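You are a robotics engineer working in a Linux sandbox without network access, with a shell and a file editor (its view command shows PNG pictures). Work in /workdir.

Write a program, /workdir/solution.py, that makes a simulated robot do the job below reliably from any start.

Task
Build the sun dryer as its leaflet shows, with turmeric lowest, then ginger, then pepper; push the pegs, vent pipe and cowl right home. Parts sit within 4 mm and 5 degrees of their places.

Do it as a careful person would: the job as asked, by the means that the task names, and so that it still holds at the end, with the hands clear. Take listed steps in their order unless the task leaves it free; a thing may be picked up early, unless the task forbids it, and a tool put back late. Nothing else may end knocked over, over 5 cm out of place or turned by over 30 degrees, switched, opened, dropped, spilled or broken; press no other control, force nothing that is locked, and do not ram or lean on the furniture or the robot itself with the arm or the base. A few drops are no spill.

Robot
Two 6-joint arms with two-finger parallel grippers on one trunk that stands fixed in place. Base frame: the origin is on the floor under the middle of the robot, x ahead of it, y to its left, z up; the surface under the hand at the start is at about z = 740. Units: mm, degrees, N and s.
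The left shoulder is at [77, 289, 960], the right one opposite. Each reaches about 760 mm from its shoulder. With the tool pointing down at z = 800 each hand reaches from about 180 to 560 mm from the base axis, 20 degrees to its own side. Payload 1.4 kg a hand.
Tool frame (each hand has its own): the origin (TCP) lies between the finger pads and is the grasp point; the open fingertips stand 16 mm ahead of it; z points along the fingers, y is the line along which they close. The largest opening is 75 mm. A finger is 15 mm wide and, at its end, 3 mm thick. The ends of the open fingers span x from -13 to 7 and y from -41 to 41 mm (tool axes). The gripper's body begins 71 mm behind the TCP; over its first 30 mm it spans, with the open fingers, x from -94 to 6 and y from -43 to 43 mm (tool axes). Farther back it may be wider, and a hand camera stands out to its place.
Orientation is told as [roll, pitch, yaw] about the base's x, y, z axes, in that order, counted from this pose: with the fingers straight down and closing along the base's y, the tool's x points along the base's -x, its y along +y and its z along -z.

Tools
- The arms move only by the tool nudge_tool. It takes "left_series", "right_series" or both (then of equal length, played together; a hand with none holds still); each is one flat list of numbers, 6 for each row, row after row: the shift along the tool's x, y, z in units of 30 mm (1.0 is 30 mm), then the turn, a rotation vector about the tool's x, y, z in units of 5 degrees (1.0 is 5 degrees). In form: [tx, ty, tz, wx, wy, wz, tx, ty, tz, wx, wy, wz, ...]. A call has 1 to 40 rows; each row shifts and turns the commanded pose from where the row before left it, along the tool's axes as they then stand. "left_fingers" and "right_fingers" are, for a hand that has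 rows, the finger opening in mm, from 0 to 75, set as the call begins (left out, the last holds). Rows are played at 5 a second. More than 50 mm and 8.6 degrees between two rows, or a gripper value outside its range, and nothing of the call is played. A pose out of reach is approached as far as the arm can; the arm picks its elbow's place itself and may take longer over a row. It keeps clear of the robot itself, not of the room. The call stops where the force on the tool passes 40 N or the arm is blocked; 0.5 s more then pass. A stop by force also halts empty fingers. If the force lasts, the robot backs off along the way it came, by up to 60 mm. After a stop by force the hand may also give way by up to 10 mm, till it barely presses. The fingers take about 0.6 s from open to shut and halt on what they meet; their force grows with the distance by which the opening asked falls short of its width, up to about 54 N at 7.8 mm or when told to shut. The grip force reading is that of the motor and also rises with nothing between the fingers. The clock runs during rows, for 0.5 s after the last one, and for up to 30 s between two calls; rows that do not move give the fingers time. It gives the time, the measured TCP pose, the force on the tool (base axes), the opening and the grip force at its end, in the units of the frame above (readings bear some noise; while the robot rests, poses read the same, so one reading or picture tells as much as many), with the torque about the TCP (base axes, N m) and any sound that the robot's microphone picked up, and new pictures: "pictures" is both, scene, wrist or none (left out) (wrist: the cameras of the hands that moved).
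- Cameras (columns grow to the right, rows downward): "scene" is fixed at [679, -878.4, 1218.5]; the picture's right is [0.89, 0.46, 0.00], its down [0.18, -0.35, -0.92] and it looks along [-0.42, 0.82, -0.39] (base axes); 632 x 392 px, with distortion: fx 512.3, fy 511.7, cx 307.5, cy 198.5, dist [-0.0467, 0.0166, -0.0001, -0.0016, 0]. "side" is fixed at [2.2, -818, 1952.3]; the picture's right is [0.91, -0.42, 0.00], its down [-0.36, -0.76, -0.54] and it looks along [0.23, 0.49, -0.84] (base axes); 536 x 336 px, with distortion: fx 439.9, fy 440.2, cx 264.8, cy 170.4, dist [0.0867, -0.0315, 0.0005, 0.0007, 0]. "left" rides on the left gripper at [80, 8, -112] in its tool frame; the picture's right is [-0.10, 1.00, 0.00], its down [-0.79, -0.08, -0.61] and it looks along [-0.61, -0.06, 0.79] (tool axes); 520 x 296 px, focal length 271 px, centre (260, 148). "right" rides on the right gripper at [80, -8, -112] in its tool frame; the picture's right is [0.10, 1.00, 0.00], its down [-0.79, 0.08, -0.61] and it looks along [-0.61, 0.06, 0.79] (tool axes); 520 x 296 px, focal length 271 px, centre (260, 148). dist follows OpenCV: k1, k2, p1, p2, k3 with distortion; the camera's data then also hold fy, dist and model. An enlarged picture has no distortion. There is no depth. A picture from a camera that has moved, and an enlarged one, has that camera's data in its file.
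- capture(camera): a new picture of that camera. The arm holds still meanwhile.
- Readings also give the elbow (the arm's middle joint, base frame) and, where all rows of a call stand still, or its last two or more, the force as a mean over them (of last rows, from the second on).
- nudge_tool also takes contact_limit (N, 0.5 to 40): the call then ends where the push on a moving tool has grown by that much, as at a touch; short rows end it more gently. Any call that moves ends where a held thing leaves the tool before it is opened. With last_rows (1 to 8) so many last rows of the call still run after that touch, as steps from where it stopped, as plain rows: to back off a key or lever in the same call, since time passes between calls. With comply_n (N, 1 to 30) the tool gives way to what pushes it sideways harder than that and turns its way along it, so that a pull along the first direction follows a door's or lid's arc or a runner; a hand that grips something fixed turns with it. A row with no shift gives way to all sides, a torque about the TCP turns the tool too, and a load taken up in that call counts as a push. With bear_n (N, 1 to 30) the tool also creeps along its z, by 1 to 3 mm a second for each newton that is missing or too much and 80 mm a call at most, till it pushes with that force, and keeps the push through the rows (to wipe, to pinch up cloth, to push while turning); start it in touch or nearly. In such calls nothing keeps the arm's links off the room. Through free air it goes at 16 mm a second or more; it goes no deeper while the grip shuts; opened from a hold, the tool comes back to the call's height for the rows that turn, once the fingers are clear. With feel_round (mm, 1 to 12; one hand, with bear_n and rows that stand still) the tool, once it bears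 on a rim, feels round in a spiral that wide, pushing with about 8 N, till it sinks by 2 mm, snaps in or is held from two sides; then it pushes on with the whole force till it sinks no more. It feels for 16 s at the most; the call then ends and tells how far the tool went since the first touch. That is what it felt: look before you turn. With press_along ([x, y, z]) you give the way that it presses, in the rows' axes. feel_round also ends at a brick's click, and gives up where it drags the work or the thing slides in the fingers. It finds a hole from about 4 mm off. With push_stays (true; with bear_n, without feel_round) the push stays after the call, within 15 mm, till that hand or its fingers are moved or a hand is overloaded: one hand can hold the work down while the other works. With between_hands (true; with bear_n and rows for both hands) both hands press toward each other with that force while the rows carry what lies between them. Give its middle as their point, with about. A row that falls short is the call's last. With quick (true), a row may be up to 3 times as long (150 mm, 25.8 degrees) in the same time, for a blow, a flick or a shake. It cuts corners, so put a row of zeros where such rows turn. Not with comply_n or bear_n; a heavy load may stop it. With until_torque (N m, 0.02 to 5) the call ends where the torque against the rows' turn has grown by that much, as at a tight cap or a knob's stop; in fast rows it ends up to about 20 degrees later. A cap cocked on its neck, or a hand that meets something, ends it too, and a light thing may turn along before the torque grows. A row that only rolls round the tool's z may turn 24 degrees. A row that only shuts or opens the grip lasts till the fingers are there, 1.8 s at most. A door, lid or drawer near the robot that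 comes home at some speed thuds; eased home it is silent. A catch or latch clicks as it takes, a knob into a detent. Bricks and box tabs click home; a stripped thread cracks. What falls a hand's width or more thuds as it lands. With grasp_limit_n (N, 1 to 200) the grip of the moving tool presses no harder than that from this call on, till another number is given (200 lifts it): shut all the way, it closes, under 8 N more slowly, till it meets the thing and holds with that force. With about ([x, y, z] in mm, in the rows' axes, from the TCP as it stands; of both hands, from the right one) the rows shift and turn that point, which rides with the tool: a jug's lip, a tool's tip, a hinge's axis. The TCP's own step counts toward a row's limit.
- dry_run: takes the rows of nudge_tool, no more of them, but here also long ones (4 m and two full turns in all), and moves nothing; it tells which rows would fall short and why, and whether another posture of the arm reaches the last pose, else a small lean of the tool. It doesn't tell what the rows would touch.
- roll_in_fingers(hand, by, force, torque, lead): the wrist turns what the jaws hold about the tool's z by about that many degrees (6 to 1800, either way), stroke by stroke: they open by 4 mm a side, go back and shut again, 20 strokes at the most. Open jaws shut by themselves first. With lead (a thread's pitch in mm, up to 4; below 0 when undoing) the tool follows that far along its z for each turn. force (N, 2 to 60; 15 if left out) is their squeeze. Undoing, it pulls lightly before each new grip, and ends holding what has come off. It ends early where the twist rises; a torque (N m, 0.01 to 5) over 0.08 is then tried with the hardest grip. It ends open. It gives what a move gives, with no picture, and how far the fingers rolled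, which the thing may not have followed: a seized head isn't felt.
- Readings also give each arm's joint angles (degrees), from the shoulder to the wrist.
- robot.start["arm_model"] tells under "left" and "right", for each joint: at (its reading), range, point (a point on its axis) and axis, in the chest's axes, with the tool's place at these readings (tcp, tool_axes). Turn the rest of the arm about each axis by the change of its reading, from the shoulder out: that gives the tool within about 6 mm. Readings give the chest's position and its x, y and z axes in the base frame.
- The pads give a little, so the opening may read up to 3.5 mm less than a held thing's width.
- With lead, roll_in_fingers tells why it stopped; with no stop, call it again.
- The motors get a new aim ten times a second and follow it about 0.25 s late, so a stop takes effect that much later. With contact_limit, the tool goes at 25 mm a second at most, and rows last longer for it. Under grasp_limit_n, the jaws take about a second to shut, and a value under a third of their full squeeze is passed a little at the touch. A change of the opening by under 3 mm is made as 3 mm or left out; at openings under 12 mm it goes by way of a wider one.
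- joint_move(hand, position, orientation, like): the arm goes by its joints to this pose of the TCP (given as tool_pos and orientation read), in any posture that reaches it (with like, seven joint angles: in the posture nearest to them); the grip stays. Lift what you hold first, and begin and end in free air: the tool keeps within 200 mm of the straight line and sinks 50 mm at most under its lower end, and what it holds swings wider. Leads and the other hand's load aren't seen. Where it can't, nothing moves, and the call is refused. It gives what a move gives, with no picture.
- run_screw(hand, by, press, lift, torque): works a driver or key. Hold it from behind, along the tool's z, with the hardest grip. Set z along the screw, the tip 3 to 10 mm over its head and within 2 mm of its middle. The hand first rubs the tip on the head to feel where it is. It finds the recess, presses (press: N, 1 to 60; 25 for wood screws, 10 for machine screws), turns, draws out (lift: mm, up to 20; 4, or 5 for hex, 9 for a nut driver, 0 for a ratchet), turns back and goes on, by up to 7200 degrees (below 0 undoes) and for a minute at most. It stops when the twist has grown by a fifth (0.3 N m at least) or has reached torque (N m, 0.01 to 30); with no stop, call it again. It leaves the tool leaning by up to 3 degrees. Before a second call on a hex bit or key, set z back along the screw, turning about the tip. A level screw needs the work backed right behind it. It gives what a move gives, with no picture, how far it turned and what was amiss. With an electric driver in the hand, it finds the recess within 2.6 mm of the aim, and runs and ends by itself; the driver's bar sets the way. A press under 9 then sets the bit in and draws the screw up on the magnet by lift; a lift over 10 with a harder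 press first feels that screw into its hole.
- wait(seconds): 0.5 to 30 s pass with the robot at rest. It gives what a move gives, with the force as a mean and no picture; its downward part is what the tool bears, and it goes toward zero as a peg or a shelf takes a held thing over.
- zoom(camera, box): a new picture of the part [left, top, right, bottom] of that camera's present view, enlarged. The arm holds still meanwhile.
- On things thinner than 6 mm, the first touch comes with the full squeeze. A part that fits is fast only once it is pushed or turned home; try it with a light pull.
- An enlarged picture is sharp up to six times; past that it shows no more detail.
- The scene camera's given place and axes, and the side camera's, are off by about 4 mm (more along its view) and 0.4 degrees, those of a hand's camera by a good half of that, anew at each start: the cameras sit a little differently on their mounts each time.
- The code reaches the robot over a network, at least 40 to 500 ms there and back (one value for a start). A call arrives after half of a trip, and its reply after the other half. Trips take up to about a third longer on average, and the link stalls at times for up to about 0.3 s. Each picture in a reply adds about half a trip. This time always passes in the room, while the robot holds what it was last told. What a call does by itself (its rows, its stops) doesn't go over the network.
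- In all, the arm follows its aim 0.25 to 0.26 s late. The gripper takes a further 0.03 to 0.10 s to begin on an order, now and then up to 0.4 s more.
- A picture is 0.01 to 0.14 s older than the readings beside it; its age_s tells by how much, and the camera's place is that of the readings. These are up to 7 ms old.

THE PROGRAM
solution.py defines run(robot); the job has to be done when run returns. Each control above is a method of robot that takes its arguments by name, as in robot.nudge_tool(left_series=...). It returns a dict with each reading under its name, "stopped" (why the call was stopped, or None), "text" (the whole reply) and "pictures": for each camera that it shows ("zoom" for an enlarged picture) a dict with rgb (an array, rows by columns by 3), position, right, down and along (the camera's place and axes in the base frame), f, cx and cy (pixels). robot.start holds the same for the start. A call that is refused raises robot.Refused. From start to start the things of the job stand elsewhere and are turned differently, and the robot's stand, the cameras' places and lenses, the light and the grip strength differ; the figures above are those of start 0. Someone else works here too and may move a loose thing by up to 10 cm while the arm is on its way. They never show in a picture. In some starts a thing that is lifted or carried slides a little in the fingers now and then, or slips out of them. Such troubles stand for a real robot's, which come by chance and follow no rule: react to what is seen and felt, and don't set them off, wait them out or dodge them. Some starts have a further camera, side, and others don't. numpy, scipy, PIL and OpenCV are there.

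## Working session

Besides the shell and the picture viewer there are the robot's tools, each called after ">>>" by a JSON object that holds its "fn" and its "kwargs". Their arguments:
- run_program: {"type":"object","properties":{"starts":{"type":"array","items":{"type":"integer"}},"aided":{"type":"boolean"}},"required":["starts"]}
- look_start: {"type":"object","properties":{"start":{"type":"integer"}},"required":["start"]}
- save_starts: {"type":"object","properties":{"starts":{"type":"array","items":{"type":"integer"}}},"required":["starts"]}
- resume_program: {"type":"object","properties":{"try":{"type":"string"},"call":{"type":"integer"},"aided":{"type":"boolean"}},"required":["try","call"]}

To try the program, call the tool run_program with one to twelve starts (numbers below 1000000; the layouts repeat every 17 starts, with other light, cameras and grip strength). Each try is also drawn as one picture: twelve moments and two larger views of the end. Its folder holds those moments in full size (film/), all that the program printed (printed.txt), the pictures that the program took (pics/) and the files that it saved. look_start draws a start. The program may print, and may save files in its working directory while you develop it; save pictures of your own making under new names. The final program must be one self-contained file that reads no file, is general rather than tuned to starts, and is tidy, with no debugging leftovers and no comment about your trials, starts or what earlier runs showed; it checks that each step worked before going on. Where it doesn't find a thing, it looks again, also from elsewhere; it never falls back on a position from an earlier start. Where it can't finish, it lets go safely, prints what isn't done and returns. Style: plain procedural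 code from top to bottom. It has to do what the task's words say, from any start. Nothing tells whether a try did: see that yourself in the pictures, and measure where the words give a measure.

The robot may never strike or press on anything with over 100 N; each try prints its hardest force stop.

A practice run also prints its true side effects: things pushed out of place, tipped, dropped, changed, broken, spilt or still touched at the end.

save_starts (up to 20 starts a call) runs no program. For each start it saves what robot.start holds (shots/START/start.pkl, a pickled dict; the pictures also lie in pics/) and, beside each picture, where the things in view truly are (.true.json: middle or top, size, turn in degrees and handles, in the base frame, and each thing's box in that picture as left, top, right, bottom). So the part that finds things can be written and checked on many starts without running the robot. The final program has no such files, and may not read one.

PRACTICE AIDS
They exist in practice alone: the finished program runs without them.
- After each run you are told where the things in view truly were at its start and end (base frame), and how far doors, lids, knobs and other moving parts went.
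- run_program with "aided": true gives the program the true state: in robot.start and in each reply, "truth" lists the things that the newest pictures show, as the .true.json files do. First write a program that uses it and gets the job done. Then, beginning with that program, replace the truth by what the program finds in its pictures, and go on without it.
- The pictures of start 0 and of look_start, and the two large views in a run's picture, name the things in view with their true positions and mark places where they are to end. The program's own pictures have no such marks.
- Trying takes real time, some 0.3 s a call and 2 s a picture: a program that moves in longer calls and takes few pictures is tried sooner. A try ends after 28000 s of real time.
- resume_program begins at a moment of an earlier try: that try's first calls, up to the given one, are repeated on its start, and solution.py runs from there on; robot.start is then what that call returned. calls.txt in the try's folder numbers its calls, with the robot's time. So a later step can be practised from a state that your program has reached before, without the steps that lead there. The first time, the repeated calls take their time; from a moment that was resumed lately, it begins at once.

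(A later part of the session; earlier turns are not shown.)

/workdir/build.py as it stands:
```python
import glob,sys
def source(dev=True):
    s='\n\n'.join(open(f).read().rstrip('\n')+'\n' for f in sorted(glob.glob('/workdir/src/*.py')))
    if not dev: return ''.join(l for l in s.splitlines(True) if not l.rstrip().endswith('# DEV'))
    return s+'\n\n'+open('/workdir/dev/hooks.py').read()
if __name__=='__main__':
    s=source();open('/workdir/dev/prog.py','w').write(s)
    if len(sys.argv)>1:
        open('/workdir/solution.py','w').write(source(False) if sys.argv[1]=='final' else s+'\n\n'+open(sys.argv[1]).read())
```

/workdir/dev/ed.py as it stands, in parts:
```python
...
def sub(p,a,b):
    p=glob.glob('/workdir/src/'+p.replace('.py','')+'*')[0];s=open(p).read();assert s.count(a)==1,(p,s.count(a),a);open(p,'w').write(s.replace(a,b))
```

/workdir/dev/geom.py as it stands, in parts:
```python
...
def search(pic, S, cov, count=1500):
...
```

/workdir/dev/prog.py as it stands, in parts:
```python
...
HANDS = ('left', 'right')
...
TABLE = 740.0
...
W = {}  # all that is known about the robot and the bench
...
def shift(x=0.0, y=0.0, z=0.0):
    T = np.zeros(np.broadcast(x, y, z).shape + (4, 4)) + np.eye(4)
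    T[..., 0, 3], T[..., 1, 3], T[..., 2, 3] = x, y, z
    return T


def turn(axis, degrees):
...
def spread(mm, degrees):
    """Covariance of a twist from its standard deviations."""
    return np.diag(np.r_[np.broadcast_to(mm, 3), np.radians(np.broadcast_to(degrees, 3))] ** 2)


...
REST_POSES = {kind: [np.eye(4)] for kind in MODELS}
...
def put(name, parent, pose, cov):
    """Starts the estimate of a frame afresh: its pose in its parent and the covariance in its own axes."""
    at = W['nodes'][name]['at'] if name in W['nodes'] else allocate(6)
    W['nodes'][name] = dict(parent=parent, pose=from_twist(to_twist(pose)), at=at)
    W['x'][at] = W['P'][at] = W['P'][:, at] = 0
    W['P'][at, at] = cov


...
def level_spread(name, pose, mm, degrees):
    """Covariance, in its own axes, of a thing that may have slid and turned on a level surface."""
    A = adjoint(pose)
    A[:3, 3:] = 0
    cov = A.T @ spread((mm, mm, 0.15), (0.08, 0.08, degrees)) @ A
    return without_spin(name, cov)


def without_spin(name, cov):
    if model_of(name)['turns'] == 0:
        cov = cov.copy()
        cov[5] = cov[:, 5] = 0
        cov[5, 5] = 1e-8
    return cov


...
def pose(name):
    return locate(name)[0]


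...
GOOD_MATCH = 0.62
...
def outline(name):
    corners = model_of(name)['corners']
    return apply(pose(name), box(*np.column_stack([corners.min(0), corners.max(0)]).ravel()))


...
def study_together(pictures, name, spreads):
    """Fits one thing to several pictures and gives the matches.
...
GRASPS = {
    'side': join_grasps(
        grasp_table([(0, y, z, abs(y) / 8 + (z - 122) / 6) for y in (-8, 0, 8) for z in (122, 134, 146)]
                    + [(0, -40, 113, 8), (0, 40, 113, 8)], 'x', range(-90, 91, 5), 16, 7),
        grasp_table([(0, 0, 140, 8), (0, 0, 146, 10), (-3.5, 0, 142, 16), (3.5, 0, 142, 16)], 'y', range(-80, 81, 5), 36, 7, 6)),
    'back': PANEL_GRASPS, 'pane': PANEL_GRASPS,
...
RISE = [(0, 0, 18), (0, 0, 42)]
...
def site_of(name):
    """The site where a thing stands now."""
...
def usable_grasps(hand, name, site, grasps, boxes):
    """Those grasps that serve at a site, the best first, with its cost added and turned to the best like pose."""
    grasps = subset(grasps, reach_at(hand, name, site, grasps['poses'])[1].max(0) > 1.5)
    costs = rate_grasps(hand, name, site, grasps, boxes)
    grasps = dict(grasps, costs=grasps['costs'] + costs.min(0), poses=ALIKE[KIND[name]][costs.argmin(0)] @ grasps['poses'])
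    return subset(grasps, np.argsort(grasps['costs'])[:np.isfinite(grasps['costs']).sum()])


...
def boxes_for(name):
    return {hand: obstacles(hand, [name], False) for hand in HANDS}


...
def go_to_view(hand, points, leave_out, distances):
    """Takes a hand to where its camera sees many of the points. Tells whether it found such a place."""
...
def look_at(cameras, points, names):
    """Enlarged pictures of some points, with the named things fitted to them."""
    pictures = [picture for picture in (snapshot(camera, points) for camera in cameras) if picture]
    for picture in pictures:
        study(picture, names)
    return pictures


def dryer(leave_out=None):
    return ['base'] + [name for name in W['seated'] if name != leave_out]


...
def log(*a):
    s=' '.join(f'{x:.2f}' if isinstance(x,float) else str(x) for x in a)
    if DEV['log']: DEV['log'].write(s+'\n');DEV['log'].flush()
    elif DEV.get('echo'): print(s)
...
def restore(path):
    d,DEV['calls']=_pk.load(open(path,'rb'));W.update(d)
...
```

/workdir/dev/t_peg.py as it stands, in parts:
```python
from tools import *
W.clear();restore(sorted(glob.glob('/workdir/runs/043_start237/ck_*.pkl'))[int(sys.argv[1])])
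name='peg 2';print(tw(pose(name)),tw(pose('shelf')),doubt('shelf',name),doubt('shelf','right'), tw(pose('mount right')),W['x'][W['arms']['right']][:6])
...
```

```bash
cd /workdir; show(){ sed -n "$2,$3p" runs/$1/log.txt | grep -v -E '^    snap|  fit ' | cut -c1-260; echo ------; }; show 043_start228 722 768; show 043_start228 1305 1315;  show 043_start235 1712 1721; show 043_start229 325 357; show 043_start233 1035 1080
```

```text
  result back [0.71] (np.float64(11.28695511862109), np.float64(6.906407534006172))
    truth back in base [  1.75 -57.15  81.93] est [ -0.94 -63.99  91.32] yaw -13.00 est -11.70 tilt 0 [760.0, 884.0] [156.0, 6.0, 124.0]
  home? back 11.12 6.94
PLAN back right 10.85 base [ -4.01   0.   102.46   0.   138.01  -0.  ]
== checkpoint back call 196 cpu 33 wall 489
  [197] 348s nudge_tool right n10 43.6mm pos[421.8, -167.1, 929.0] F[3.1, 1.4, 0.0] gap14.2 g0.0 
  [198] 350s nudge_tool right n3 0.0mm pos[421.7, -167.1, 928.9] F[2.99, 1.08, 0.27] gap14.2 g0.2 right_fingers=14.0
  [199] 350s capture camera=right
  [200] 350s zoom camera=right box=[140, 0, 396, 145]
  [201] 350s zoom camera=scene box=[282, 161, 424, 249]
  place back [0.62 0.92] (np.float64(1.1398619647921602), np.float64(0.6151293191676265))
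    truth back in base [  1.73 -57.15  81.93] est [ -0.74 -63.78  90.21] yaw -13.00 est -12.20 tilt 0 [760.0, 884.0] [156.0, 6.0, 124.0]
  [202] 355s nudge_tool right n11 57.3mm pos[459.6, -182.1, 893.7] F[-2.0, -0.7, -0.6] gap14.2 g0.0 
  miss 1.80
  [203] 356s nudge_tool right n1 2.4mm pos[460.7, -180.1, 892.4] F[-2.5, -1.6, 0.8] gap14.2 g0.0 
  miss 0.97
  [204] 356s capture camera=right
  place back [0.5] (np.float64(3.090525981843761e-14), np.float64(0.0))
SETBACK back the back was not where it had been seen
  lead [-0.  0.  0.  0.  0.  0.]
------
  [351] 632s nudge_tool left n5 26.8mm pos[329.3, 353.5, 810.3] F[1.3, -0.1, -2.4] gap6.1 g54.1 
  [352] 632s zoom camera=left box=[28, 66, 304, 223]
  [353] 632s zoom camera=scene box=[83, 118, 201, 192]
  grip pepper [0.88 0.84] slid [ 0.49  0.1  -0.08  0.01  0.13 -0.03]
  [354] 635s nudge_tool left n20 367.3mm pos[400.0, 299.1, 838.9] F[0.1, -0.4, -0.6] gap0.0 g41.8  STOPPED stopped in row 7 (left hand): the held thing left the tool; the commanded pose is now the measured one || stopped in row 7 (left hand): the held thing le
SETBACK pepper the arm was stopped on its way
  lead [0. 0. 0. 0. 0. 0.]
------
  grip peg 2 [0.96 0.74] slid [ 0.77 -0.   -0.28  1.34 -2.42 -0.25]
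  [483] 750s nudge_tool right n13 78.3mm pos[283.2, -55.0, 867.0] F[1.8, 2.5, -1.7] gap0.0 g42.2  STOPPED stopped in row 10 (right hand): the held thing left the tool; the commanded pose is now the measured one || stopped in row 10 (right hand): the held thing
SETBACK peg 2 the arm was stopped on its way
  lead [0. 0. 0. 0. 0. 0.]
------
  place side 1 [0.98] (np.float64(0.13456882650590068), np.float64(0.0311899871620938))
  miss 0.96
  [70] 154s nudge_tool right n4 18.2mm pos[597.7, -381.0, 871.0] F[0.5, -0.5, 2.1] gap30.0 g0.1 contact_limit=14
  miss 0.88
  before grip [ 0.05 -0.87 -0.02 -0.02 -0.01 -0.03]
  [71] 156s nudge_tool right n3 0.0mm pos[598.1, -382.1, 871.6] F[-1.41, 0.09, 1.63] gap15.9 g50.3 grasp_limit_n=200 right_fingers=0.0
  [72] 157s nudge_tool right n2 13.5mm pos[594.0, -381.4, 875.8] F[3.0, -0.4, -4.1] gap15.9 g50.0 
  [73] 158s nudge_tool right n4 20.3mm pos[598.1, -381.9, 894.3] F[-2.1, 0.8, -3.8] gap15.9 g49.6 
  [74] 159s nudge_tool right n2 7.4mm pos[598.4, -381.9, 900.9] F[1.3, -0.4, -4.5] gap15.9 g49.9 
  [75] 159s capture camera=right
  [76] 159s zoom camera=scene box=[352, 143, 487, 228]
  grip side 1 [0.93 0.84] slid [ 3.46 -0.2   0.62 -0.15 -2.55  0.14]
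  [77] 163s nudge_tool right n13 76.4mm pos[600.3, -350.5, 970.0] F[3.3, -0.8, -3.7] gap15.9 g50.3 
  [78] 166s nudge_tool right n13 127.8mm pos[607.8, -232.9, 1019.6] F[1.7, -0.5, -2.6] gap15.9 g50.0 
  [79] 172s nudge_tool right n27 517.5mm pos[495.2, 236.2, 929.9] F[-5.4, -7.4, -3.3] gap15.6 g49.9 
  [80] 172s zoom camera=scene box=[215, 90, 355, 177]
  [81] 172s capture camera=right
  grip side 1 [0.85 0.85] slid [ 12.77  -0.21  -6.77  -0.01 -12.25   0.15]
  doubt 0.71 helper False
SETBACK side 1 with this grip, the place for the side 1 is out of reach
  [82] 180s nudge_tool right n31 575.8mm pos[580.9, -298.4, 958.2] F[6.5, -0.6, -1.3] gap15.6 g50.0 
------
  grip turmeric [0.75 0.92] slid [-0.27 -0.33  0.55 -2.16  0.23  0.39]
  [284] 449s nudge_tool left n9 36.0mm pos[255.3, 49.4, 840.2] F[0.1, -0.5, -9.8] gap7.9 g59.6 
  [285] 451s nudge_tool left n9 36.7mm pos[262.2, 47.9, 878.4] F[3.0, -0.6, -3.5] gap6.0 g60.0 
  [286] 453s nudge_tool left n8 35.8mm pos[260.1, 47.7, 913.6] F[2.6, -0.2, -2.2] gap6.0 g59.4 
  [287] 457s nudge_tool left n16 150.9mm pos[377.0, 100.3, 922.6] F[-4.4, 3.9, -0.9] gap5.8 g59.9 
  [288] 460s nudge_tool left n13 140.9mm pos[498.2, 66.4, 849.6] F[-4.4, 2.0, -0.7] gap5.8 g60.1 
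  [289] 462s nudge_tool left n6 23.3mm pos[480.0, 60.1, 839.6] F[-1.2, 0.4, -2.0] gap5.8 g59.7 
  [290] 462s zoom camera=scene box=[138, 181, 249, 250]
  [291] 462s zoom camera=left box=[0, 0, 343, 195]
  grip turmeric [0.84 0.96] slid [-1.14 -0.27  6.94 -1.97 17.55  1.14]
  doubt 0.42 helper False
SETBACK turmeric no clear way was found
  SETBACK aside no clear way was found
  SETBACK aside no clear way was found
  SETBACK aside no clear way was found
  [292] 467s nudge_tool left n7 27.5mm pos[478.8, 61.0, 814.0] F[-5.1, 3.2, -0.9] gap5.8 g60.3 contact_limit=8
  [293] 469s nudge_tool left n7 25.0mm pos[479.1, 60.9, 792.2] F[-0.5, 2.3, 4.8] gap5.8 g59.8 contact_limit=8
  [294] 470s nudge_tool left n2 6.0mm pos[479.1, 61.4, 784.8] F[-4.2, 4.0, 2.8] gap6.0 g60.1 contact_limit=8
  [295] 471s nudge_tool left n1 4.8mm pos[479.8, 61.0, 786.1] F[-0.8, 1.2, 1.0] gap6.0 g59.7 contact_limit=8
  [296] 472s nudge_tool left n1 0.3mm pos[479.9, 61.0, 786.1] F[-1.8, 2.2, -1.0] gap6.0 g59.8 contact_limit=8
  [297] 472s nudge_tool left n1 0.3mm pos[479.9, 60.9, 786.2] F[-1.5, 2.1, 0.1] gap6.0 g59.9 contact_limit=8
  [298] 473s nudge_tool left n1 0.2mm pos[479.9, 60.8, 786.3] F[-0.7, 2.3, 0.6] gap6.0 g60.1 contact_limit=8
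------
```

```bash
cd /workdir; sed -n '684,722p' runs/043_start228/log.txt | cut -c1-200; cat dev/t_snap.py
```

```text
  at [ -0.05   0.26 125.5 ] lag 0.40 [-0.91 -0.21  0.15 -0.07 -0.24 -0.03]
  [183] 326s nudge_tool right n1 4.0mm pos[459.9, -177.7, 993.0] F[-4.1, -2.8, -2.4] gap5.3 g53.9 contact_limit=16
  at [ -0.05   0.25 122.  ] lag 0.03 [-0.75 -0.1   0.5   0.09 -0.14  0.05]
  [184] 327s nudge_tool right n1 3.0mm pos[458.2, -176.7, 990.4] F[2.4, -0.1, 0.7] gap5.3 g53.6 contact_limit=16
  at [ -0.05   0.24 118.5 ] lag 0.96 [ 0.22  0.47 -1.33  0.11  0.06 -0.19]
  [185] 329s nudge_tool right n2 5.3mm pos[459.5, -179.7, 985.1] F[3.6, 2.4, 1.4] gap5.3 g54.5 contact_limit=16
  at [ -0.05   0.24 115.  ] lag -0.87 [ 0.4  -0.74  0.77 -0.05  0.05  0.28]
  [186] 331s nudge_tool right n9 36.3mm pos[459.4, -176.7, 951.5] F[-1.3, -1.0, 0.1] gap5.3 g54.0 contact_limit=16
  at [-0.03  0.17 80.  ] lag 0.33 [-0.52  0.28 -0.04  0.21 -0.26 -0.06]
  [187] 334s nudge_tool right n11 41.3mm pos[460.0, -178.2, 912.1] F[-0.4, -0.1, 0.7] gap5.3 g53.5 contact_limit=16
  at [-0.02  0.08 40.  ] lag 1.08 [-1.04  0.27 -0.58  0.05 -0.05 -0.4 ]
  [188] 337s nudge_tool right n11 41.3mm pos[460.1, -177.6, 870.6] F[-2.0, -0.6, 2.8] gap5.3 g54.1 contact_limit=16
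  at [0. 0. 0.] lag -0.21 [-0.29  0.8   0.47 -0.15  0.15  0.01]
  [189] 338s nudge_tool right n1 1.7mm pos[460.1, -178.1, 870.6] F[1.7, 0.1, 4.7] gap5.3 g54.1 contact_limit=12
  [190] 338s zoom camera=scene box=[284, 162, 419, 246]
  [191] 338s capture camera=right
    snap 191
    snap 191b
      fit scene f2162 base m0.98 n135 w0.7 d0.1mm 0.0deg
      fit scene f2162 side 2 m0.92 n138 w1.2 d0.2mm 0.1deg
      fit scene f2162 side 1 m1.00 n15 w1.2 d0.1mm 0.1deg
      fit right f271 side 2 m0.92 n100 w3.1 d0.8mm 0.3deg
      fit right f271 side 1 m0.95 n151 w0.7 d0.4mm 0.1deg
      fit right f271 back m0.79 n46 w5.9 d0.4mm 0.2deg
  grip back [0.79] slid [ 1.99 -0.13  3.51  0.13 -0.04 -0.09]
  doubt 1.47 helper False
  held misfit 2.24 0.41
  lead [ 1.07 -1.36  1.12  0.39  0.12  0.46]
  [192] 341s nudge_tool right n3 0.0mm pos[460.2, -178.1, 870.7] F[-0.29, 0.19, -0.11] gap14.2 g0.0 right_fingers=14.0
  [193] 343s nudge_tool right n3 20.4mm pos[461.4, -178.5, 889.7] F[-0.1, 0.1, -1.9] gap14.2 g0.0 
  [194] 344s nudge_tool right n3 23.1mm pos[461.3, -177.9, 912.8] F[-1.7, -1.1, -1.3] gap14.2 g0.0 
  [195] 344s zoom camera=right box=[72, 0, 470, 227]
  [196] 344s zoom camera=scene box=[285, 162, 419, 245]
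    snap 196
      fit right f354 side 2 m0.88 n26 w2.8 d0.3mm 0.1deg
      fit right f354 base m0.84 n87 w0.7 d0.7mm 0.1deg
      fit right f354 side 1 m0.91 n465 w0.6 d0.5mm 0.1deg
    snap 196b
      fit scene f2188 side 2 m0.93 n145 w0.7 d0.2mm 0.1deg
from tools import *
run=sys.argv[1];ims=[];lab=[]
for k in sys.argv[2:]:
    raw=k.endswith('r');k=k.rstrip('r')
    d,pic,names=pickle.load(open(f'/workdir/runs/{run}/snap/{k}.pkl','rb'));W.clear();W.update(d)
    s=620/pic['rgb'].shape[1]
    ims.append(cv2.resize((255*(pic['rgb']/255.)**.7).astype(np.uint8),None,fx=s,fy=s,interpolation=cv2.INTER_CUBIC) if raw else overlay(pic,None,s,.7));lab.append(k)
sheet(ims,2,labels=lab)
```

```bash
cd /workdir; sed -n '718,745p' runs/043_start228/log.txt | grep -E 'fit|snap' | cut -c1-200; cd dev; ls ../runs/043_start228/snap | grep -E '^(196|20[0-4])'; python3 t_snap.py 043_start228 196r 196br 201 201b
```

```text
      fit right f354 side 2 m0.88 n26 w2.8 d0.3mm 0.1deg
      fit right f354 base m0.84 n87 w0.7 d0.7mm 0.1deg
      fit right f354 side 1 m0.91 n465 w0.6 d0.5mm 0.1deg
    snap 196b
      fit scene f2188 side 2 m0.93 n145 w0.7 d0.2mm 0.1deg
      fit scene f2188 base m0.98 n115 w0.6 d0.1mm 0.0deg
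      fit right f354 back m0.53 n206 w5.1 d2.5mm 1.6deg
      fit right f354 back m0.54 n205 w5.1 d2.4mm 1.6deg
      fit right f354 back m0.54 n140 w31.3 d8.0mm 6.8deg
      fit right f354 back m0.71 n170 w31.3 d17.8mm 7.2deg
    snap 199
      fit right f271 side 2 m0.94 n122 w1.3 d0.8mm 0.2deg
      fit right f271 side 1 m0.89 n364 w0.4 d0.5mm 0.1deg
      fit right f271 base m0.67 n58 w0.3 d0.2mm 0.0deg
      fit right f271 pipe m0.91 n15 w0.4 d0.5mm 0.0deg
      fit right f271 holder m0.97 n451 w0.3 d0.1mm 0.1deg
      fit right f271 pane m0.94 n173 w0.3 d0.1mm 0.0deg
      fit right f271 leaflet m0.84 n42 w0.3 d0.7mm 0.1deg
196.pkl
196b.pkl
201.pkl
201b.pkl
204.pkl
```

View /tmp/m.png

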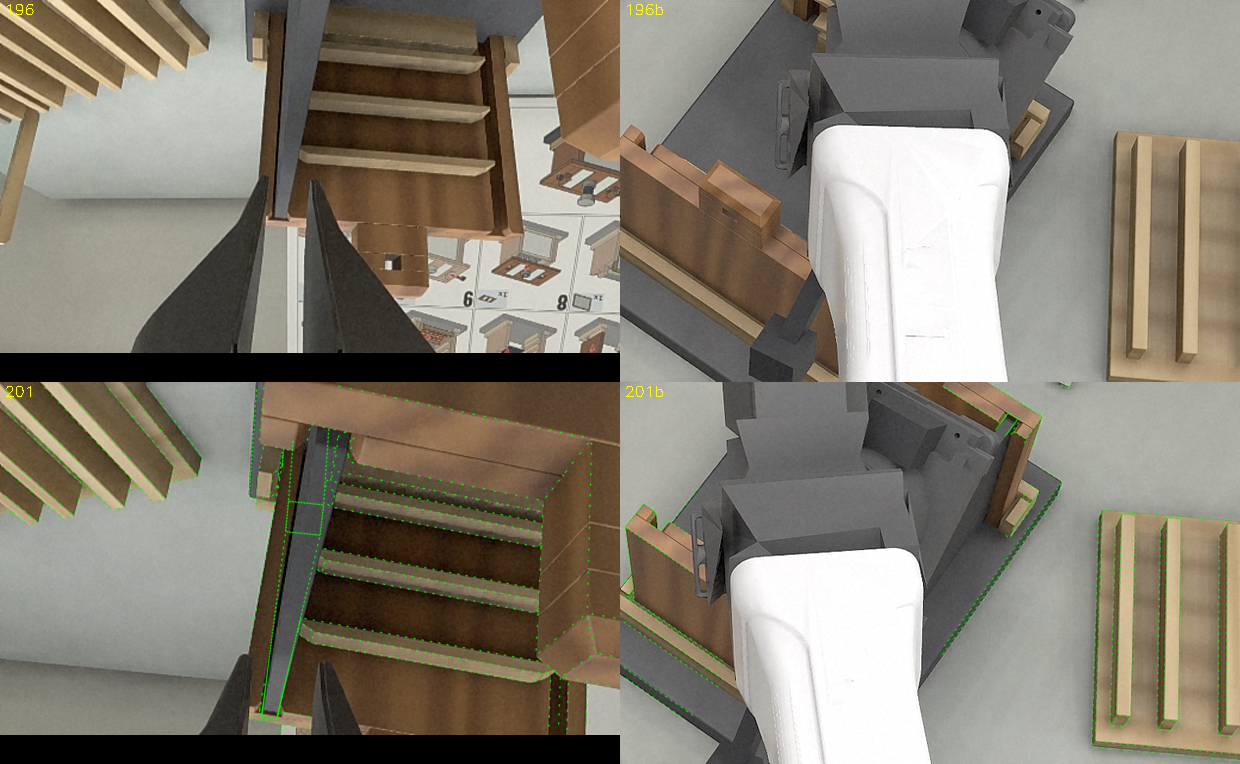

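```bash
cd /workdir; python3 - <<'E'
import glob,re
n=0
for f in sorted(glob.glob('runs/0*/log.txt')):
    r=f.split('/')[1]
    if r[:3] in('038','039','042') or int(r[:3])<25: continue
    L=open(f).read().splitlines();name=None;out=[];picks=0
    for i,l in enumerate(L):
        if l.startswith('PLAN'): name=re.match(r'PLAN (.*?) (left|right)',l).group(1);picks+=1
        if 'held thing left' in l: out.append(f'OUT {name} '+re.search(r'pos\[.*?\]',l).group(0))
        if l.startswith('SETBACK') and ('slid' in l or 'slipped' in l or 'not where' in l): out.append(l[8:70])
    if picks>2: n+=1;print(r,picks,out)
print(n)
E
```

```text
025_start18 11 []
025_start22 10 []
025_start27 17 ['OUT back pos[537.3, -275.2, 922.1]']
025_start31 16 ['OUT back pos[461.1, -280.8, 926.2]']
033_start19 18 ['pane the pane was not where it had been seen', 'cowl the cowl was not where it had been seen', 'cowl the cowl was not where it had been seen', 'cowl the cowl was not where it had been seen', 'cowl the cowl was not where it had been seen', 'cowl the cowl was not where it had been seen']
033_start20 18 ['roof the roof was not where it had been seen', 'cowl the cowl was not where it had been seen']
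033_start21 19 ['cowl the cowl was not where it had been seen']
033_start24 19 ['cowl the cowl was not where it had been seen', 'cowl the cowl was not where it had been seen', 'cowl the cowl was not where it had been seen', 'cowl the cowl was not where it had been seen', 'cowl the cowl was not where it had been seen']
033_start27 13 ['OUT ginger pos[486.3, 288.1, 821.0]']
033_start31 12 []
035_start102 16 ['peg 2 the peg 2 was not where it had been seen', 'peg 2 the peg 2 was not where it had been seen', 'peg 2 the peg 2 was not where it had been seen']
035_start103 15 []
035_start107 13 []
035_start108 15 ['side 1 the side 1 slid in the fingers']
035_start110 15 ['turmeric the turmeric was not where it had been seen']
035_start111 9 ['pepper the pepper was not where it had been seen', 'OUT pane pos[509.3, -447.0, 941.7]']
035_start112 16 ['peg 2 the base was not where it had been seen', 'peg 2 the base was not where it had been seen', 'peg 2 the base was not where it had been seen', 'peg 2 the base was not where it had been seen', 'peg 2 the base was not where it had been seen', 'OUT peg 2 pos[410.2, 412.8, 835.9]']
035_start115 12 []
040_start129 14 []
040_start138 13 []
041_start204 13 []
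041_start205 14 []
041_start207 15 []
041_start208 15 []
041_start209 15 ['OUT pane pos[461.1, -422.1, 906.6]', 'pane the pane slipped out of the fingers']
041_start213 13 []
041_start214 14 []
041_start217 16 []
043_start227 15 ['pepper the pepper was not where it had been seen']
043_start228 15 ['back the back was not where it had been seen', 'OUT pepper pos[400.0, 299.1, 838.9]']
043_start229 15 []
043_start232 14 []
043_start233 17 ['pepper the pepper was not where it had been seen']
043_start235 14 ['OUT peg 2 pos[283.2, -55.0, 867.0]']
043_start236 14 ['turmeric the turmeric was not where it had been seen']
043_start237 14 []
36
```

```bash
cd /workdir; for r in 025_start27 025_start31 035_start111 041_start209; do echo == $r; n=$(grep -n 'held thing left' runs/$r/log.txt | head -1 | cut -d: -f1); sed -n "$((n-14)),$((n+1))p" runs/$r/log.txt | grep -E 'nudge|grip' | cut -c1-190; ls runs/$r/film | tail -3; done; python3 - <<'E'
from PIL import Image
import glob
ims=[Image.open(sorted(glob.glob(f'/workdir/runs/{r}/film/*'))[-1]).convert('RGB') for r in('025_start27','025_start31','035_start111')]
ims=[Image.open(f'/workdir/runs/{r}/film.png').convert('RGB') for r in('025_start27','025_start31','035_start111')]
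m=Image.new('RGB',(1280,800))
for k,i in enumerate(ims): m.paste(i.crop((0,i.size[1]-400,640,i.size[1])),(640*(k%2),400*(k//2)))
m.save('/tmp/m.png')
E
```

```text
== 025_start27
  [224] 363s nudge_tool right n6 62.4mm pos[403.8, -66.8, 974.2] F[-0.5, 0.3, -2.9] gap15.7 g11.5 right_fingers=14.0
  [225] 368s nudge_tool right n21 300.0mm pos[537.3, -275.2, 922.1] F[-1.3, 0.9, -0.9] gap13.9 g0.1 right_fingers=14.0 STOPPED stopped in row 17 (right hand): the held thing left the tool; t
09_794s.png
10_927s.png
11_1074s.png
== 025_start31
  [174] 272s nudge_tool right n4 30.0mm pos[420.5, -72.4, 957.6] F[0.2, -0.9, -3.3] gap15.8 g10.8 right_fingers=14.0
  [175] 275s nudge_tool right n16 278.1mm pos[461.1, -280.8, 926.2] F[1.4, -0.4, 1.0] gap13.9 g0.0 right_fingers=14.0 STOPPED stopped in row 12 (right hand): the held thing left the tool; th
09_715s.png
10_836s.png
11_955s.png
== 035_start111
  [386] 601s nudge_tool right n1 2.5mm pos[487.0, -516.7, 881.8] F[-0.6, 1.0, -0.4] gap14.3 g0.1 
  before grip [-0.72 -0.67  0.06  0.02 -0.02 -0.28]
  [387] 603s nudge_tool right n3 0.0mm pos[487.3, -516.8, 882.0] F[0.28, -0.01, 0.31] gap4.8 g56.6 grasp_limit_n=200 right_fingers=0.0
  [388] 604s nudge_tool right n2 12.3mm pos[486.9, -516.5, 893.3] F[1.6, -1.3, -1.5] gap4.8 g57.0 
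  [389] 605s nudge_tool right n3 12.7mm pos[488.4, -515.4, 904.8] F[-0.4, 0.1, -1.9] gap4.8 g56.8 
  [390] 606s nudge_tool right n2 8.0mm pos[488.1, -514.9, 913.0] F[-0.8, 0.1, -2.7] gap4.8 g56.8 
  grip pane [0.93 0.83] slid [-0.55 -0.03 -0.1  -0.03  0.03 -0.2 ]
  [393] 608s nudge_tool right n18 320.7mm pos[509.3, -447.0, 941.7] F[1.6, -1.3, -2.1] gap0.0 g41.0  STOPPED stopped in row 7 (right hand): the held thing left the tool; the commanded pose i
09_1138s.png
10_1285s.png
11_1503s.png
== 041_start209
  [315] 478s nudge_tool right n1 3.3mm pos[460.7, -419.2, 911.1] F[1.5, -0.9, 0.4] gap14.3 g0.0 
  [317] 479s nudge_tool right n1 4.2mm pos[460.9, -422.4, 911.0] F[-2.3, -0.5, -1.0] gap14.3 g0.0 
  [318] 481s nudge_tool right n4 18.7mm pos[460.7, -421.7, 894.0] F[-0.5, 0.1, 1.9] gap14.3 g0.1 contact_limit=14
  before grip [ 0.04 -0.55  0.17  0.33 -0.35 -0.2 ]
  [319] 482s nudge_tool right n3 0.0mm pos[460.3, -422.7, 893.6] F[-0.22, 0.25, 3.65] gap5.0 g54.2 grasp_limit_n=200 right_fingers=0.0
  [320] 483s nudge_tool right n2 12.9mm pos[460.1, -421.9, 904.4] F[-0.5, 1.4, -0.6] gap3.9 g39.0 
  [321] 484s nudge_tool right n3 13.2mm pos[461.1, -422.1, 906.6] F[0.6, 0.1, -2.1] gap0.0 g38.2  STOPPED stopped in row 1 (right hand): the held thing left the tool; the commanded pose is n
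09_877s.png
10_1024s.png
11_1080s.png
```

View /tmp/m.png

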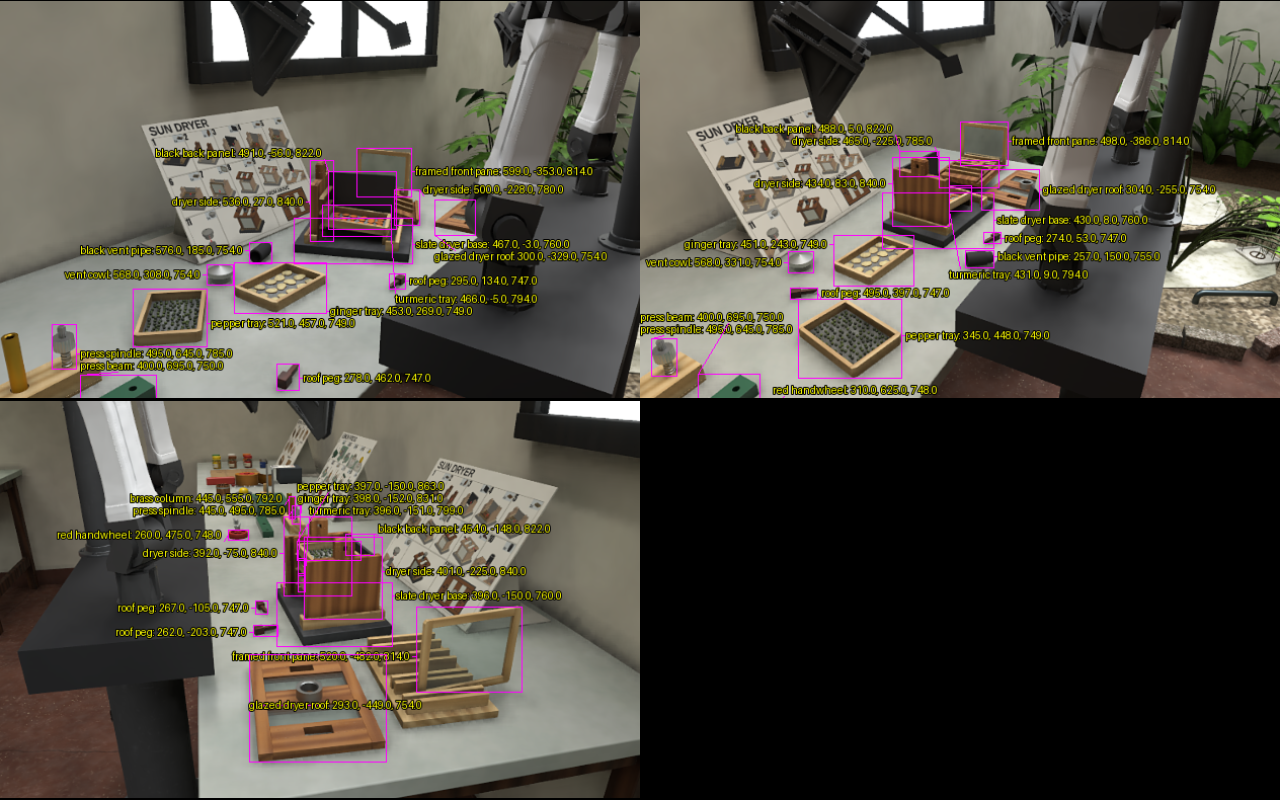

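```bash
cd /workdir/dev; cat ed.py; python3 - <<'E'
from ed import sub
sub('65_sites','''    """A place on the bench, with the offsets that a hand passes with and without the thing."""
    return dict(frame=None, seat=T, pose=T, loaded=np.array([(0, 0, 44.0), (0, 0, 16)]), empty=np.array(RISE, float), cost=0)
''','''    """A place on the bench, with the offsets that a hand passes with and without the thing; they avoid the shelf's edge."""
    out = np.clip(pose('shelf')[0, 3] + 45 - T[0, 3], 0, 40)
    return dict(frame=None, seat=T, pose=T, loaded=np.array([(out, 0, 44), (0, 0, 16)]),
                empty=np.add(RISE, [(0, 0, 0), (out, 0, 0)]), cost=0)
''')
sub('60_plan','''    if upright is not None and (tool[:, 2, :3] @ upright).min() < np.cos(np.radians(9)):
        return False
''','''    tilts = np.zeros(1) if upright is None else np.degrees(np.arccos(np.clip(tool[:, 2, :3] @ upright, -1, 1)))
    if tilts.max() > max(9, tilts[0] + 1, tilts[-1] + 1):
        return False
''')
sub('80_skills','''    pictures = look_at([hand, 'scene'], outline(name), dryer(name))
    wide = without_spin(name, spread(5, 5)) if site['frame'] else level_spread(name, T, 10, 10)
    matches = study_together(pictures, name, [wide * 0, wide])
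''','''    wide = without_spin(name, spread(5, 5)) if site['frame'] else level_spread(name, T, 10, 10)
    matches = study_together(look_at([hand, 'scene'], outline(name), dryer(name)), name, [wide * 0])
    if min(matches, default=0) < GOOD_MATCH:
        go_to_view(hand, outline(name), [name], (200, 380))
        matches = study_together(look_at([hand, 'scene'], outline(name), dryer(name)), name, [wide * 0, wide])
''')
E
grep -h ' result ' ../runs/04[013]*/log.txt | awk -F'[][]' '{print $1,$2}' | python3 -c "
import sys
n=0;w=[]
for l in sys.stdin:
    p=l.split();v=[float(x) for x in p if x.startswith(('0.','1.'))];n+=1
    if min(v,default=0)<.62: w.append(l.strip()[7:])
print(n,len(w),w)"
python3 ../build.py; cat > t_edge.py <<'E'
from tools import *
W.clear();restore(sorted(glob.glob('/workdir/runs/043_start237/ck_*.pkl'))[0])
W['things']=['shelf','peg 2'];W['unseen']=[];name='peg 2';sx=pose('shelf')[0,3]
for y in (-210,-60):
  for dx in (-10,-3,4,12,20,30,45,60):
    row=''
    for yaw in range(0,360,15):
        T=shift(sx+dx,y,TABLE)@turn('z',yaw)@REST_POSES['peg'][0];put(name,None,T,np.eye(6)*1e-6)
        src,boxes=site_of(name),boxes_for(name)
        n=sum(len(usable_grasps(h,name,src,GRASPS['peg'],boxes[h])['costs']) for h in HANDS)
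        row+=f'{n:4d}'
    print(y,f'{dx:4d}',row)
E
python3 t_edge.py
```

```text
import glob
def sub(p,a,b):
    p=glob.glob('/workdir/src/'+p.replace('.py','')+'*')[0];s=open(p).read();assert s.count(a)==1,(p,s.count(a),a);open(p,'w').write(s.replace(a,b))
250 5 ['back  1.   0.48', 'back  0.58 0.75', 'back  0.59 0.91', 'back  0.52 0.97', 'back  0.56 0.94']
-210  -10    0   0   0   0   0   0   2   2   0   0   3  19  31  18   6   0   0   2   2   0   0   0   0   0
-210   -3    0   0   0   0   0   2   8   6   8   4  17  30  32  30  34   2   6   6   8   2   0   0   0   0
-210    4    0   0   0   0   0   6  10  10  10  20  24  32  32  32  48  22  10  10  10   6   0   0   0   0
-210   12    5   1   0   0   6  10  10  10  10  35  33  32  32  32  64  40  10  10  10  10  12   0   0   1
-210   20   24  11   8   4  10  10  10  10  14  46  40  32  32  32  74  58  12  10  10  10  20   8   4  12
-210   30   32  30  42  28  10  10  10  10  28  54  44  36  32  36  81  74  28  10  10  10  22  26  21  30
-210   45   32  32  70  64  22  10  10  22  46  54  44  44  32  42  86  82  50  22  10  10  34  49  40  32
-210   60   32  38  73  78  48  40  10  79  54  62  50  56  66  58  90  98  66  79  10  40  58  54  44  38
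-60  -10    0   0   0   0   0   0   2   4   0   0   3  28  62  36   6   0   0   2   4   0   0   0   0   0
-60   -3    0   0   0   0   0   2  10  12   6   2  22  52  64  60  32   2   6   8  12   4   0   0   0   0
-60    4    0   0   0   0   0   6  18  20  18  16  35  56  64  64  44  18  12  14  18  10   0   0   0   0
-60   12   10   2   0   0   6  14  18  20  20  31  51  56  64  64  58  36  12  14  18  18   8   0   0   1
-60   20   48  22   8   4  12  14  18  20  22  48  63  56  64  64  70  56  14  14  18  18  16   4   4  18
-60   30   64  60  42  28  12  14  18  20  38  64  69  56  64  70  79  72  44  14  18  18  18  22  34  56
-60   45   64  64  72  66  34  14  18  32  75  72  70  64  64  84  84  80  78  22  18  18  30  60  68  60
-60   60   64  74  83  80  66  42  16 100  96  89  84  72  84  98 100  98 101  79  18  55  77  74  73  60
```

```bash
cd /workdir; python3 build.py dev/empty.py
```

```text
(no output)
```

>>> {"fn": "run_program", "kwargs": {"starts": [237,254,111,112,238,242], "aided": true}}

```text
start 237: the program ran to its end; ended at 1024 s after 395 calls; force stops 0; side effects: none; picture: runs/044_start237/film.png
truly, at the start (base frame, mm): slate dryer base middle [398.0, -25.0, 760.0], turned -86.0 degrees; dryer side middle [613.0, -235.0, 832.0], turned -121.0 degrees; dryer side middle [587.0, -277.0, 832.0], turned 59.0 degrees; black back panel middle [553.0, -333.0, 814.0], turned -31.0 degrees; turmeric tray middle [257.0, 357.0, 749.0], turned 179.0 degrees; ginger tray middle [278.0, 203.0, 749.0], turned -110.0 degrees; pepper tray middle [484.0, 405.0, 749.0], turned 175.0 degrees; framed front pane middle [527.0, -375.0, 814.0], turned -31.0 degrees; glazed dryer roof middle [309.0, -331.0, 754.0], turned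 87.0 degrees; roof peg middle [220.0, -18.0, 747.0], turned -6.0 degrees; roof peg middle [167.0, -204.0, 747.0], turned 87.0 degrees; black vent pipe middle [534.0, 82.0, 754.0], turned 60.0 degrees; vent cowl middle [508.0, 258.0, 754.0], turned -141.0 degrees; sun dryer leaflet middle [690.0, 101.0, 873.0], turned -91.0 degrees; panel holder middle [572.0, -303.0, 756.0], turned -121.0 degrees; press spindle middle [445.0, 595.0, 785.0], turned -90.0 degrees
truly, at the end (base frame, mm): slate dryer base middle [444.0, 60.0, 760.0], turned -86.0 degrees; dryer side middle [523.0, 278.0, 775.0], turned -6.0 degrees; dryer side middle [587.0, -277.0, 832.0], turned 59.0 degrees; black back panel middle [553.0, -333.0, 814.0], turned -31.0 degrees; turmeric tray middle [257.0, 357.0, 749.0], turned 179.0 degrees; ginger tray middle [278.0, 203.0, 749.0], turned -110.0 degrees; pepper tray middle [484.0, 406.0, 749.0], turned 176.0 degrees; framed front pane middle [527.0, -375.0, 814.0], turned -31.0 degrees; glazed dryer roof middle [309.0, -331.0, 754.0], turned 87.0 degrees; roof peg middle [413.0, 294.0, 747.0], turned -10.0 degrees; roof peg middle [167.0, -204.0, 747.0], turned 87.0 degrees; black vent pipe middle [232.0, -3.0, 755.0], turned 176.0 degrees; vent cowl middle [495.0, 260.0, 754.0], turned -138.0 degrees; press spindle middle [445.0, 595.0, 785.0], turned -90.0 degrees; red handwheel middle [260.0, 575.0, 748.0], turned -90.0 degrees; brass column middle [445.0, 655.0, 792.0], turned -90.0 degrees
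Stopped: the side 1 did not come to sit in its place
Not done: side 1, side 2, back, turmeric, ginger, pepper, pane, roof, peg 1, peg 2, pipe, cowl
setbacks 7 cpu 107

start 254: the program ran to its end; ended at 1145 s after 783 calls; force stops 0; side effects: none; picture: runs/044_start254/film.png
truly, at the start (base frame, mm): slate dryer base middle [398.0, -25.0, 760.0], turned -86.0 degrees; dryer side middle [613.0, -235.0, 832.0], turned -121.0 degrees; dryer side middle [587.0, -277.0, 832.0], turned 59.0 degrees; black back panel middle [553.0, -333.0, 814.0], turned -31.0 degrees; turmeric tray middle [257.0, 357.0, 749.0], turned 179.0 degrees; ginger tray middle [278.0, 203.0, 749.0], turned -110.0 degrees; pepper tray middle [484.0, 405.0, 749.0], turned 175.0 degrees; framed front pane middle [527.0, -375.0, 814.0], turned -31.0 degrees; glazed dryer roof middle [309.0, -331.0, 754.0], turned 87.0 degrees; roof peg middle [220.0, -18.0, 747.0], turned -6.0 degrees; roof peg middle [167.0, -204.0, 747.0], turned 87.0 degrees; black vent pipe middle [534.0, 82.0, 754.0], turned 60.0 degrees; vent cowl middle [508.0, 258.0, 754.0], turned -141.0 degrees; panel holder middle [572.0, -303.0, 756.0], turned -121.0 degrees; sun dryer leaflet middle [690.0, 101.0, 873.0], turned -91.0 degrees
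truly, at the end (base frame, mm): slate dryer base middle [398.0, -25.0, 760.0], turned -86.0 degrees; dryer side middle [403.0, -100.0, 840.0], turned 94.0 degrees; dryer side middle [393.0, 50.0, 840.0], turned -86.0 degrees; black back panel middle [455.0, -21.0, 822.0], turned 94.0 degrees; turmeric tray middle [398.0, -25.0, 799.0], turned 94.0 degrees; ginger tray middle [399.0, -25.0, 831.0], turned 94.0 degrees; pepper tray middle [398.0, -25.0, 863.0], turned 94.0 degrees; framed front pane middle [341.0, -29.0, 822.0], turned 94.0 degrees; glazed dryer roof middle [399.0, -26.0, 899.0], turned 94.0 degrees; roof peg middle [393.0, 57.0, 904.0], turned -86.0 degrees; roof peg middle [404.0, -109.0, 904.0], turned 94.0 degrees; black vent pipe middle [399.0, -26.0, 926.0], turned 154.0 degrees; vent cowl middle [399.0, -26.0, 958.0], turned -152.0 degrees; press spindle middle [445.0, 595.0, 785.0], turned -90.0 degrees; red handwheel middle [260.0, 575.0, 748.0], turned -90.0 degrees; brass column middle [445.0, 655.0, 792.0], turned -90.0 degrees
The dryer is built.
setbacks 0 cpu 70

start 111: the program ran to its end; ended at 1056 s after 677 calls; force stops 0; side effects: none; picture: runs/044_start111/film.png
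truly, at the start (base frame, mm): slate dryer base middle [396.0, -150.0, 760.0], turned -87.0 degrees; dryer side middle [479.0, -348.0, 832.0], turned -92.0 degrees; dryer side middle [478.0, -398.0, 832.0], turned 88.0 degrees; black back panel middle [476.0, -463.0, 814.0], turned -2.0 degrees; turmeric tray middle [236.0, 67.0, 749.0], turned -98.0 degrees; ginger tray middle [375.0, 67.0, 749.0], turned -81.0 degrees; pepper tray middle [475.0, 318.0, 749.0], turned -84.0 degrees; framed front pane middle [474.0, -513.0, 814.0], turned -2.0 degrees; glazed dryer roof middle [293.0, -449.0, 754.0], turned 87.0 degrees; roof peg middle [267.0, -105.0, 747.0], turned -77.0 degrees; roof peg middle [262.0, -203.0, 747.0], turned 15.0 degrees; black vent pipe middle [515.0, 35.0, 754.0], turned 88.0 degrees; vent cowl middle [410.0, 193.0, 754.0], turned -112.0 degrees; panel holder middle [477.0, -428.0, 756.0], turned -92.0 degrees; sun dryer leaflet middle [705.0, -76.0, 873.0], turned -86.0 degrees
truly, at the end (base frame, mm): slate dryer base middle [396.0, -150.0, 760.0], turned -87.0 degrees; dryer side middle [401.0, -225.0, 840.0], turned 93.0 degrees; dryer side middle [393.0, -75.0, 840.0], turned -87.0 degrees; black back panel middle [455.0, -148.0, 822.0], turned 93.0 degrees; turmeric tray middle [397.0, -151.0, 799.0], turned 93.0 degrees; ginger tray middle [397.0, -150.0, 831.0], turned -87.0 degrees; pepper tray middle [396.0, -150.0, 863.0], turned 93.0 degrees; framed front pane middle [339.0, -154.0, 822.0], turned 93.0 degrees; glazed dryer roof middle [397.0, -150.0, 899.0], turned -87.0 degrees; roof peg middle [402.0, -234.0, 904.0], turned 93.0 degrees; roof peg middle [392.0, -67.0, 904.0], turned -87.0 degrees; black vent pipe middle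 [397.0, -150.0, 926.0], turned 138.0 degrees; vent cowl middle [397.0, -150.0, 958.0], turned -139.0 degrees; press spindle middle [445.0, 495.0, 785.0], turned -90.0 degrees; brass column middle [445.0, 555.0, 792.0], turned -90.0 degrees; brass column middle [445.0, 615.0, 792.0], turned -90.0 degrees
The dryer is built.
setbacks 1 cpu 61

start 112: the program ran to its end; ended at 1064 s after 733 calls; force stops 0; side effects: none; picture: runs/044_start112/film.png
truly, at the start (base frame, mm): slate dryer base middle [467.0, -3.0, 760.0], turned 24.0 degrees; dryer side middle [571.0, -191.0, 832.0], turned -80.0 degrees; dryer side middle [579.0, -240.0, 832.0], turned 100.0 degrees; black back panel middle [591.0, -304.0, 814.0], turned 10.0 degrees; turmeric tray middle [289.0, 273.0, 749.0], turned 171.0 degrees; ginger tray middle [453.0, 269.0, 749.0], turned -91.0 degrees; pepper tray middle [521.0, 457.0, 749.0], turned 135.0 degrees; framed front pane middle [599.0, -353.0, 814.0], turned 10.0 degrees; glazed dryer roof middle [300.0, -329.0, 754.0], turned 94.0 degrees; roof peg middle [332.0, 165.0, 747.0], turned 99.0 degrees; roof peg middle [260.0, 59.0, 747.0], turned -168.0 degrees; black vent pipe middle [576.0, 185.0, 754.0], turned -75.0 degrees; vent cowl middle [568.0, 308.0, 754.0], turned 57.0 degrees; panel holder middle [585.0, -270.0, 756.0], turned -80.0 degrees; red handwheel middle [310.0, 625.0, 748.0], turned -90.0 degrees
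truly, at the end (base frame, mm): slate dryer base middle [467.0, -3.0, 760.0], turned 24.0 degrees; dryer side middle [536.0, 27.0, 840.0], turned -156.0 degrees; dryer side middle [399.0, -33.0, 840.0], turned 24.0 degrees; black back panel middle [491.0, -56.0, 822.0], turned 24.0 degrees; turmeric tray middle [468.0, -3.0, 799.0], turned -156.0 degrees; ginger tray middle [467.0, -3.0, 831.0], turned 24.0 degrees; pepper tray middle [467.0, -3.0, 863.0], turned -156.0 degrees; framed front pane middle [444.0, 51.0, 822.0], turned 24.0 degrees; glazed dryer roof middle [468.0, -4.0, 899.0], turned -156.0 degrees; roof peg middle [391.0, -37.0, 904.0], turned 25.0 degrees; roof peg middle [544.0, 30.0, 904.0], turned -157.0 degrees; black vent pipe middle [468.0, -4.0, 926.0], turned 83.0 degrees; vent cowl middle [468.0, -4.0, 958.0], turned 36.0 degrees; red handwheel middle [310.0, 625.0, 748.0], turned -90.0 degrees; press spindle middle [495.0, 645.0, 785.0], turned -90.0 degrees; press beam middle [400.0, 695.0, 750.0], turned -90.0 degrees
The dryer is built.
setbacks 1 cpu 59

start 238: the program ran to its end; ended at 1314 s after 671 calls; force stops 0; side effects: none; picture: runs/044_start238/film.png
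truly, at the start (base frame, mm): slate dryer base middle [401.0, -89.0, 760.0], turned -98.0 degrees; dryer side middle [540.0, -285.0, 832.0], turned -101.0 degrees; dryer side middle [530.0, -334.0, 832.0], turned 79.0 degrees; black back panel middle [518.0, -398.0, 814.0], turned -11.0 degrees; turmeric tray middle [212.0, 137.0, 749.0], turned -102.0 degrees; ginger tray middle [360.0, 134.0, 749.0], turned -81.0 degrees; pepper tray middle [348.0, 360.0, 749.0], turned -43.0 degrees; framed front pane middle [509.0, -447.0, 814.0], turned -11.0 degrees; glazed dryer roof middle [281.0, -374.0, 754.0], turned -64.0 degrees; roof peg middle [216.0, -66.0, 747.0], turned 131.0 degrees; roof peg middle [183.0, -1.0, 747.0], turned -157.0 degrees; black vent pipe middle [563.0, 43.0, 754.0], turned -92.0 degrees; vent cowl middle [476.0, 101.0, 754.0], turned -147.0 degrees; panel holder middle [525.0, -363.0, 756.0], turned -101.0 degrees; sun dryer leaflet middle [711.0, 12.0, 873.0], turned -90.0 degrees; red handwheel middle [260.0, 525.0, 748.0], turned -90.0 degrees
truly, at the end (base frame, mm): slate dryer base middle [401.0, -89.0, 760.0], turned -98.0 degrees; dryer side middle [411.0, -14.0, 840.0], turned -98.0 degrees; dryer side middle [391.0, -163.0, 840.0], turned 83.0 degrees; black back panel middle [458.0, -97.0, 822.0], turned 82.0 degrees; turmeric tray middle [401.0, -90.0, 799.0], turned 83.0 degrees; ginger tray middle [401.0, -89.0, 831.0], turned -98.0 degrees; pepper tray middle [402.0, -89.0, 863.0], turned -98.0 degrees; framed front pane middle [343.0, -82.0, 822.0], turned 82.0 degrees; glazed dryer roof middle [400.0, -88.0, 899.0], turned -97.0 degrees; roof peg middle [411.0, -5.0, 904.0], turned -96.0 degrees; roof peg middle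 [390.0, -171.0, 904.0], turned 82.0 degrees; black vent pipe middle [400.0, -88.0, 926.0], turned 143.0 degrees; vent cowl middle [400.0, -88.0, 958.0], turned 160.0 degrees; press spindle middle [445.0, 545.0, 785.0], turned -90.0 degrees; red handwheel middle [260.0, 525.0, 748.0], turned -90.0 degrees; brass column middle [445.0, 605.0, 792.0], turned -90.0 degrees
The dryer is built.
setbacks 0 cpu 59

start 242: the program ran to its end; ended at 1257 s after 721 calls; force stops 0; side effects: none; picture: runs/044_start242/film.png
truly, at the start (base frame, mm): slate dryer base middle [424.0, -133.0, 760.0], turned -97.0 degrees; dryer side middle [495.0, -321.0, 832.0], turned -87.0 degrees; dryer side middle [497.0, -371.0, 832.0], turned 93.0 degrees; black back panel middle [500.0, -436.0, 814.0], turned 3.0 degrees; turmeric tray middle [223.0, 107.0, 749.0], turned 101.0 degrees; ginger tray middle [367.0, 94.0, 749.0], turned -89.0 degrees; pepper tray middle [349.0, 278.0, 749.0], turned -163.0 degrees; framed front pane middle [503.0, -486.0, 814.0], turned 3.0 degrees; glazed dryer roof middle [309.0, -409.0, 754.0], turned -90.0 degrees; roof peg middle [267.0, -177.0, 747.0], turned -29.0 degrees; roof peg middle [221.0, -254.0, 747.0], turned 23.0 degrees; black vent pipe middle [531.0, 45.0, 754.0], turned -74.0 degrees; vent cowl middle [501.0, 218.0, 754.0], turned 146.0 degrees; panel holder middle [498.0, -401.0, 756.0], turned -87.0 degrees; sun dryer leaflet middle [682.0, -36.0, 873.0], turned -91.0 degrees; red handwheel middle [260.0, 475.0, 748.0], turned -90.0 degrees
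truly, at the end (base frame, mm): slate dryer base middle [424.0, -133.0, 760.0], turned -97.0 degrees; dryer side middle [434.0, -59.0, 840.0], turned -98.0 degrees; dryer side middle [415.0, -208.0, 840.0], turned 83.0 degrees; black back panel middle [482.0, -141.0, 822.0], turned 83.0 degrees; turmeric tray middle [424.0, -134.0, 799.0], turned 83.0 degrees; ginger tray middle [425.0, -134.0, 831.0], turned -97.0 degrees; pepper tray middle [424.0, -132.0, 863.0], turned 83.0 degrees; framed front pane middle [367.0, -126.0, 822.0], turned 83.0 degrees; glazed dryer roof middle [425.0, -133.0, 899.0], turned -97.0 degrees; roof peg middle [435.0, -51.0, 904.0], turned -98.0 degrees; roof peg middle [414.0, -216.0, 904.0], turned 83.0 degrees; black vent pipe middle [425.0, -133.0, 926.0], turned 144.0 degrees; vent cowl middle [425.0, -133.0, 958.0], turned 138.0 degrees; press spindle middle [445.0, 495.0, 785.0], turned -90.0 degrees; brass column middle [445.0, 555.0, 792.0], turned -90.0 degrees; red handwheel middle [260.0, 475.0, 748.0], turned -90.0 degrees
The dryer is built.
setbacks 0 cpu 66
```

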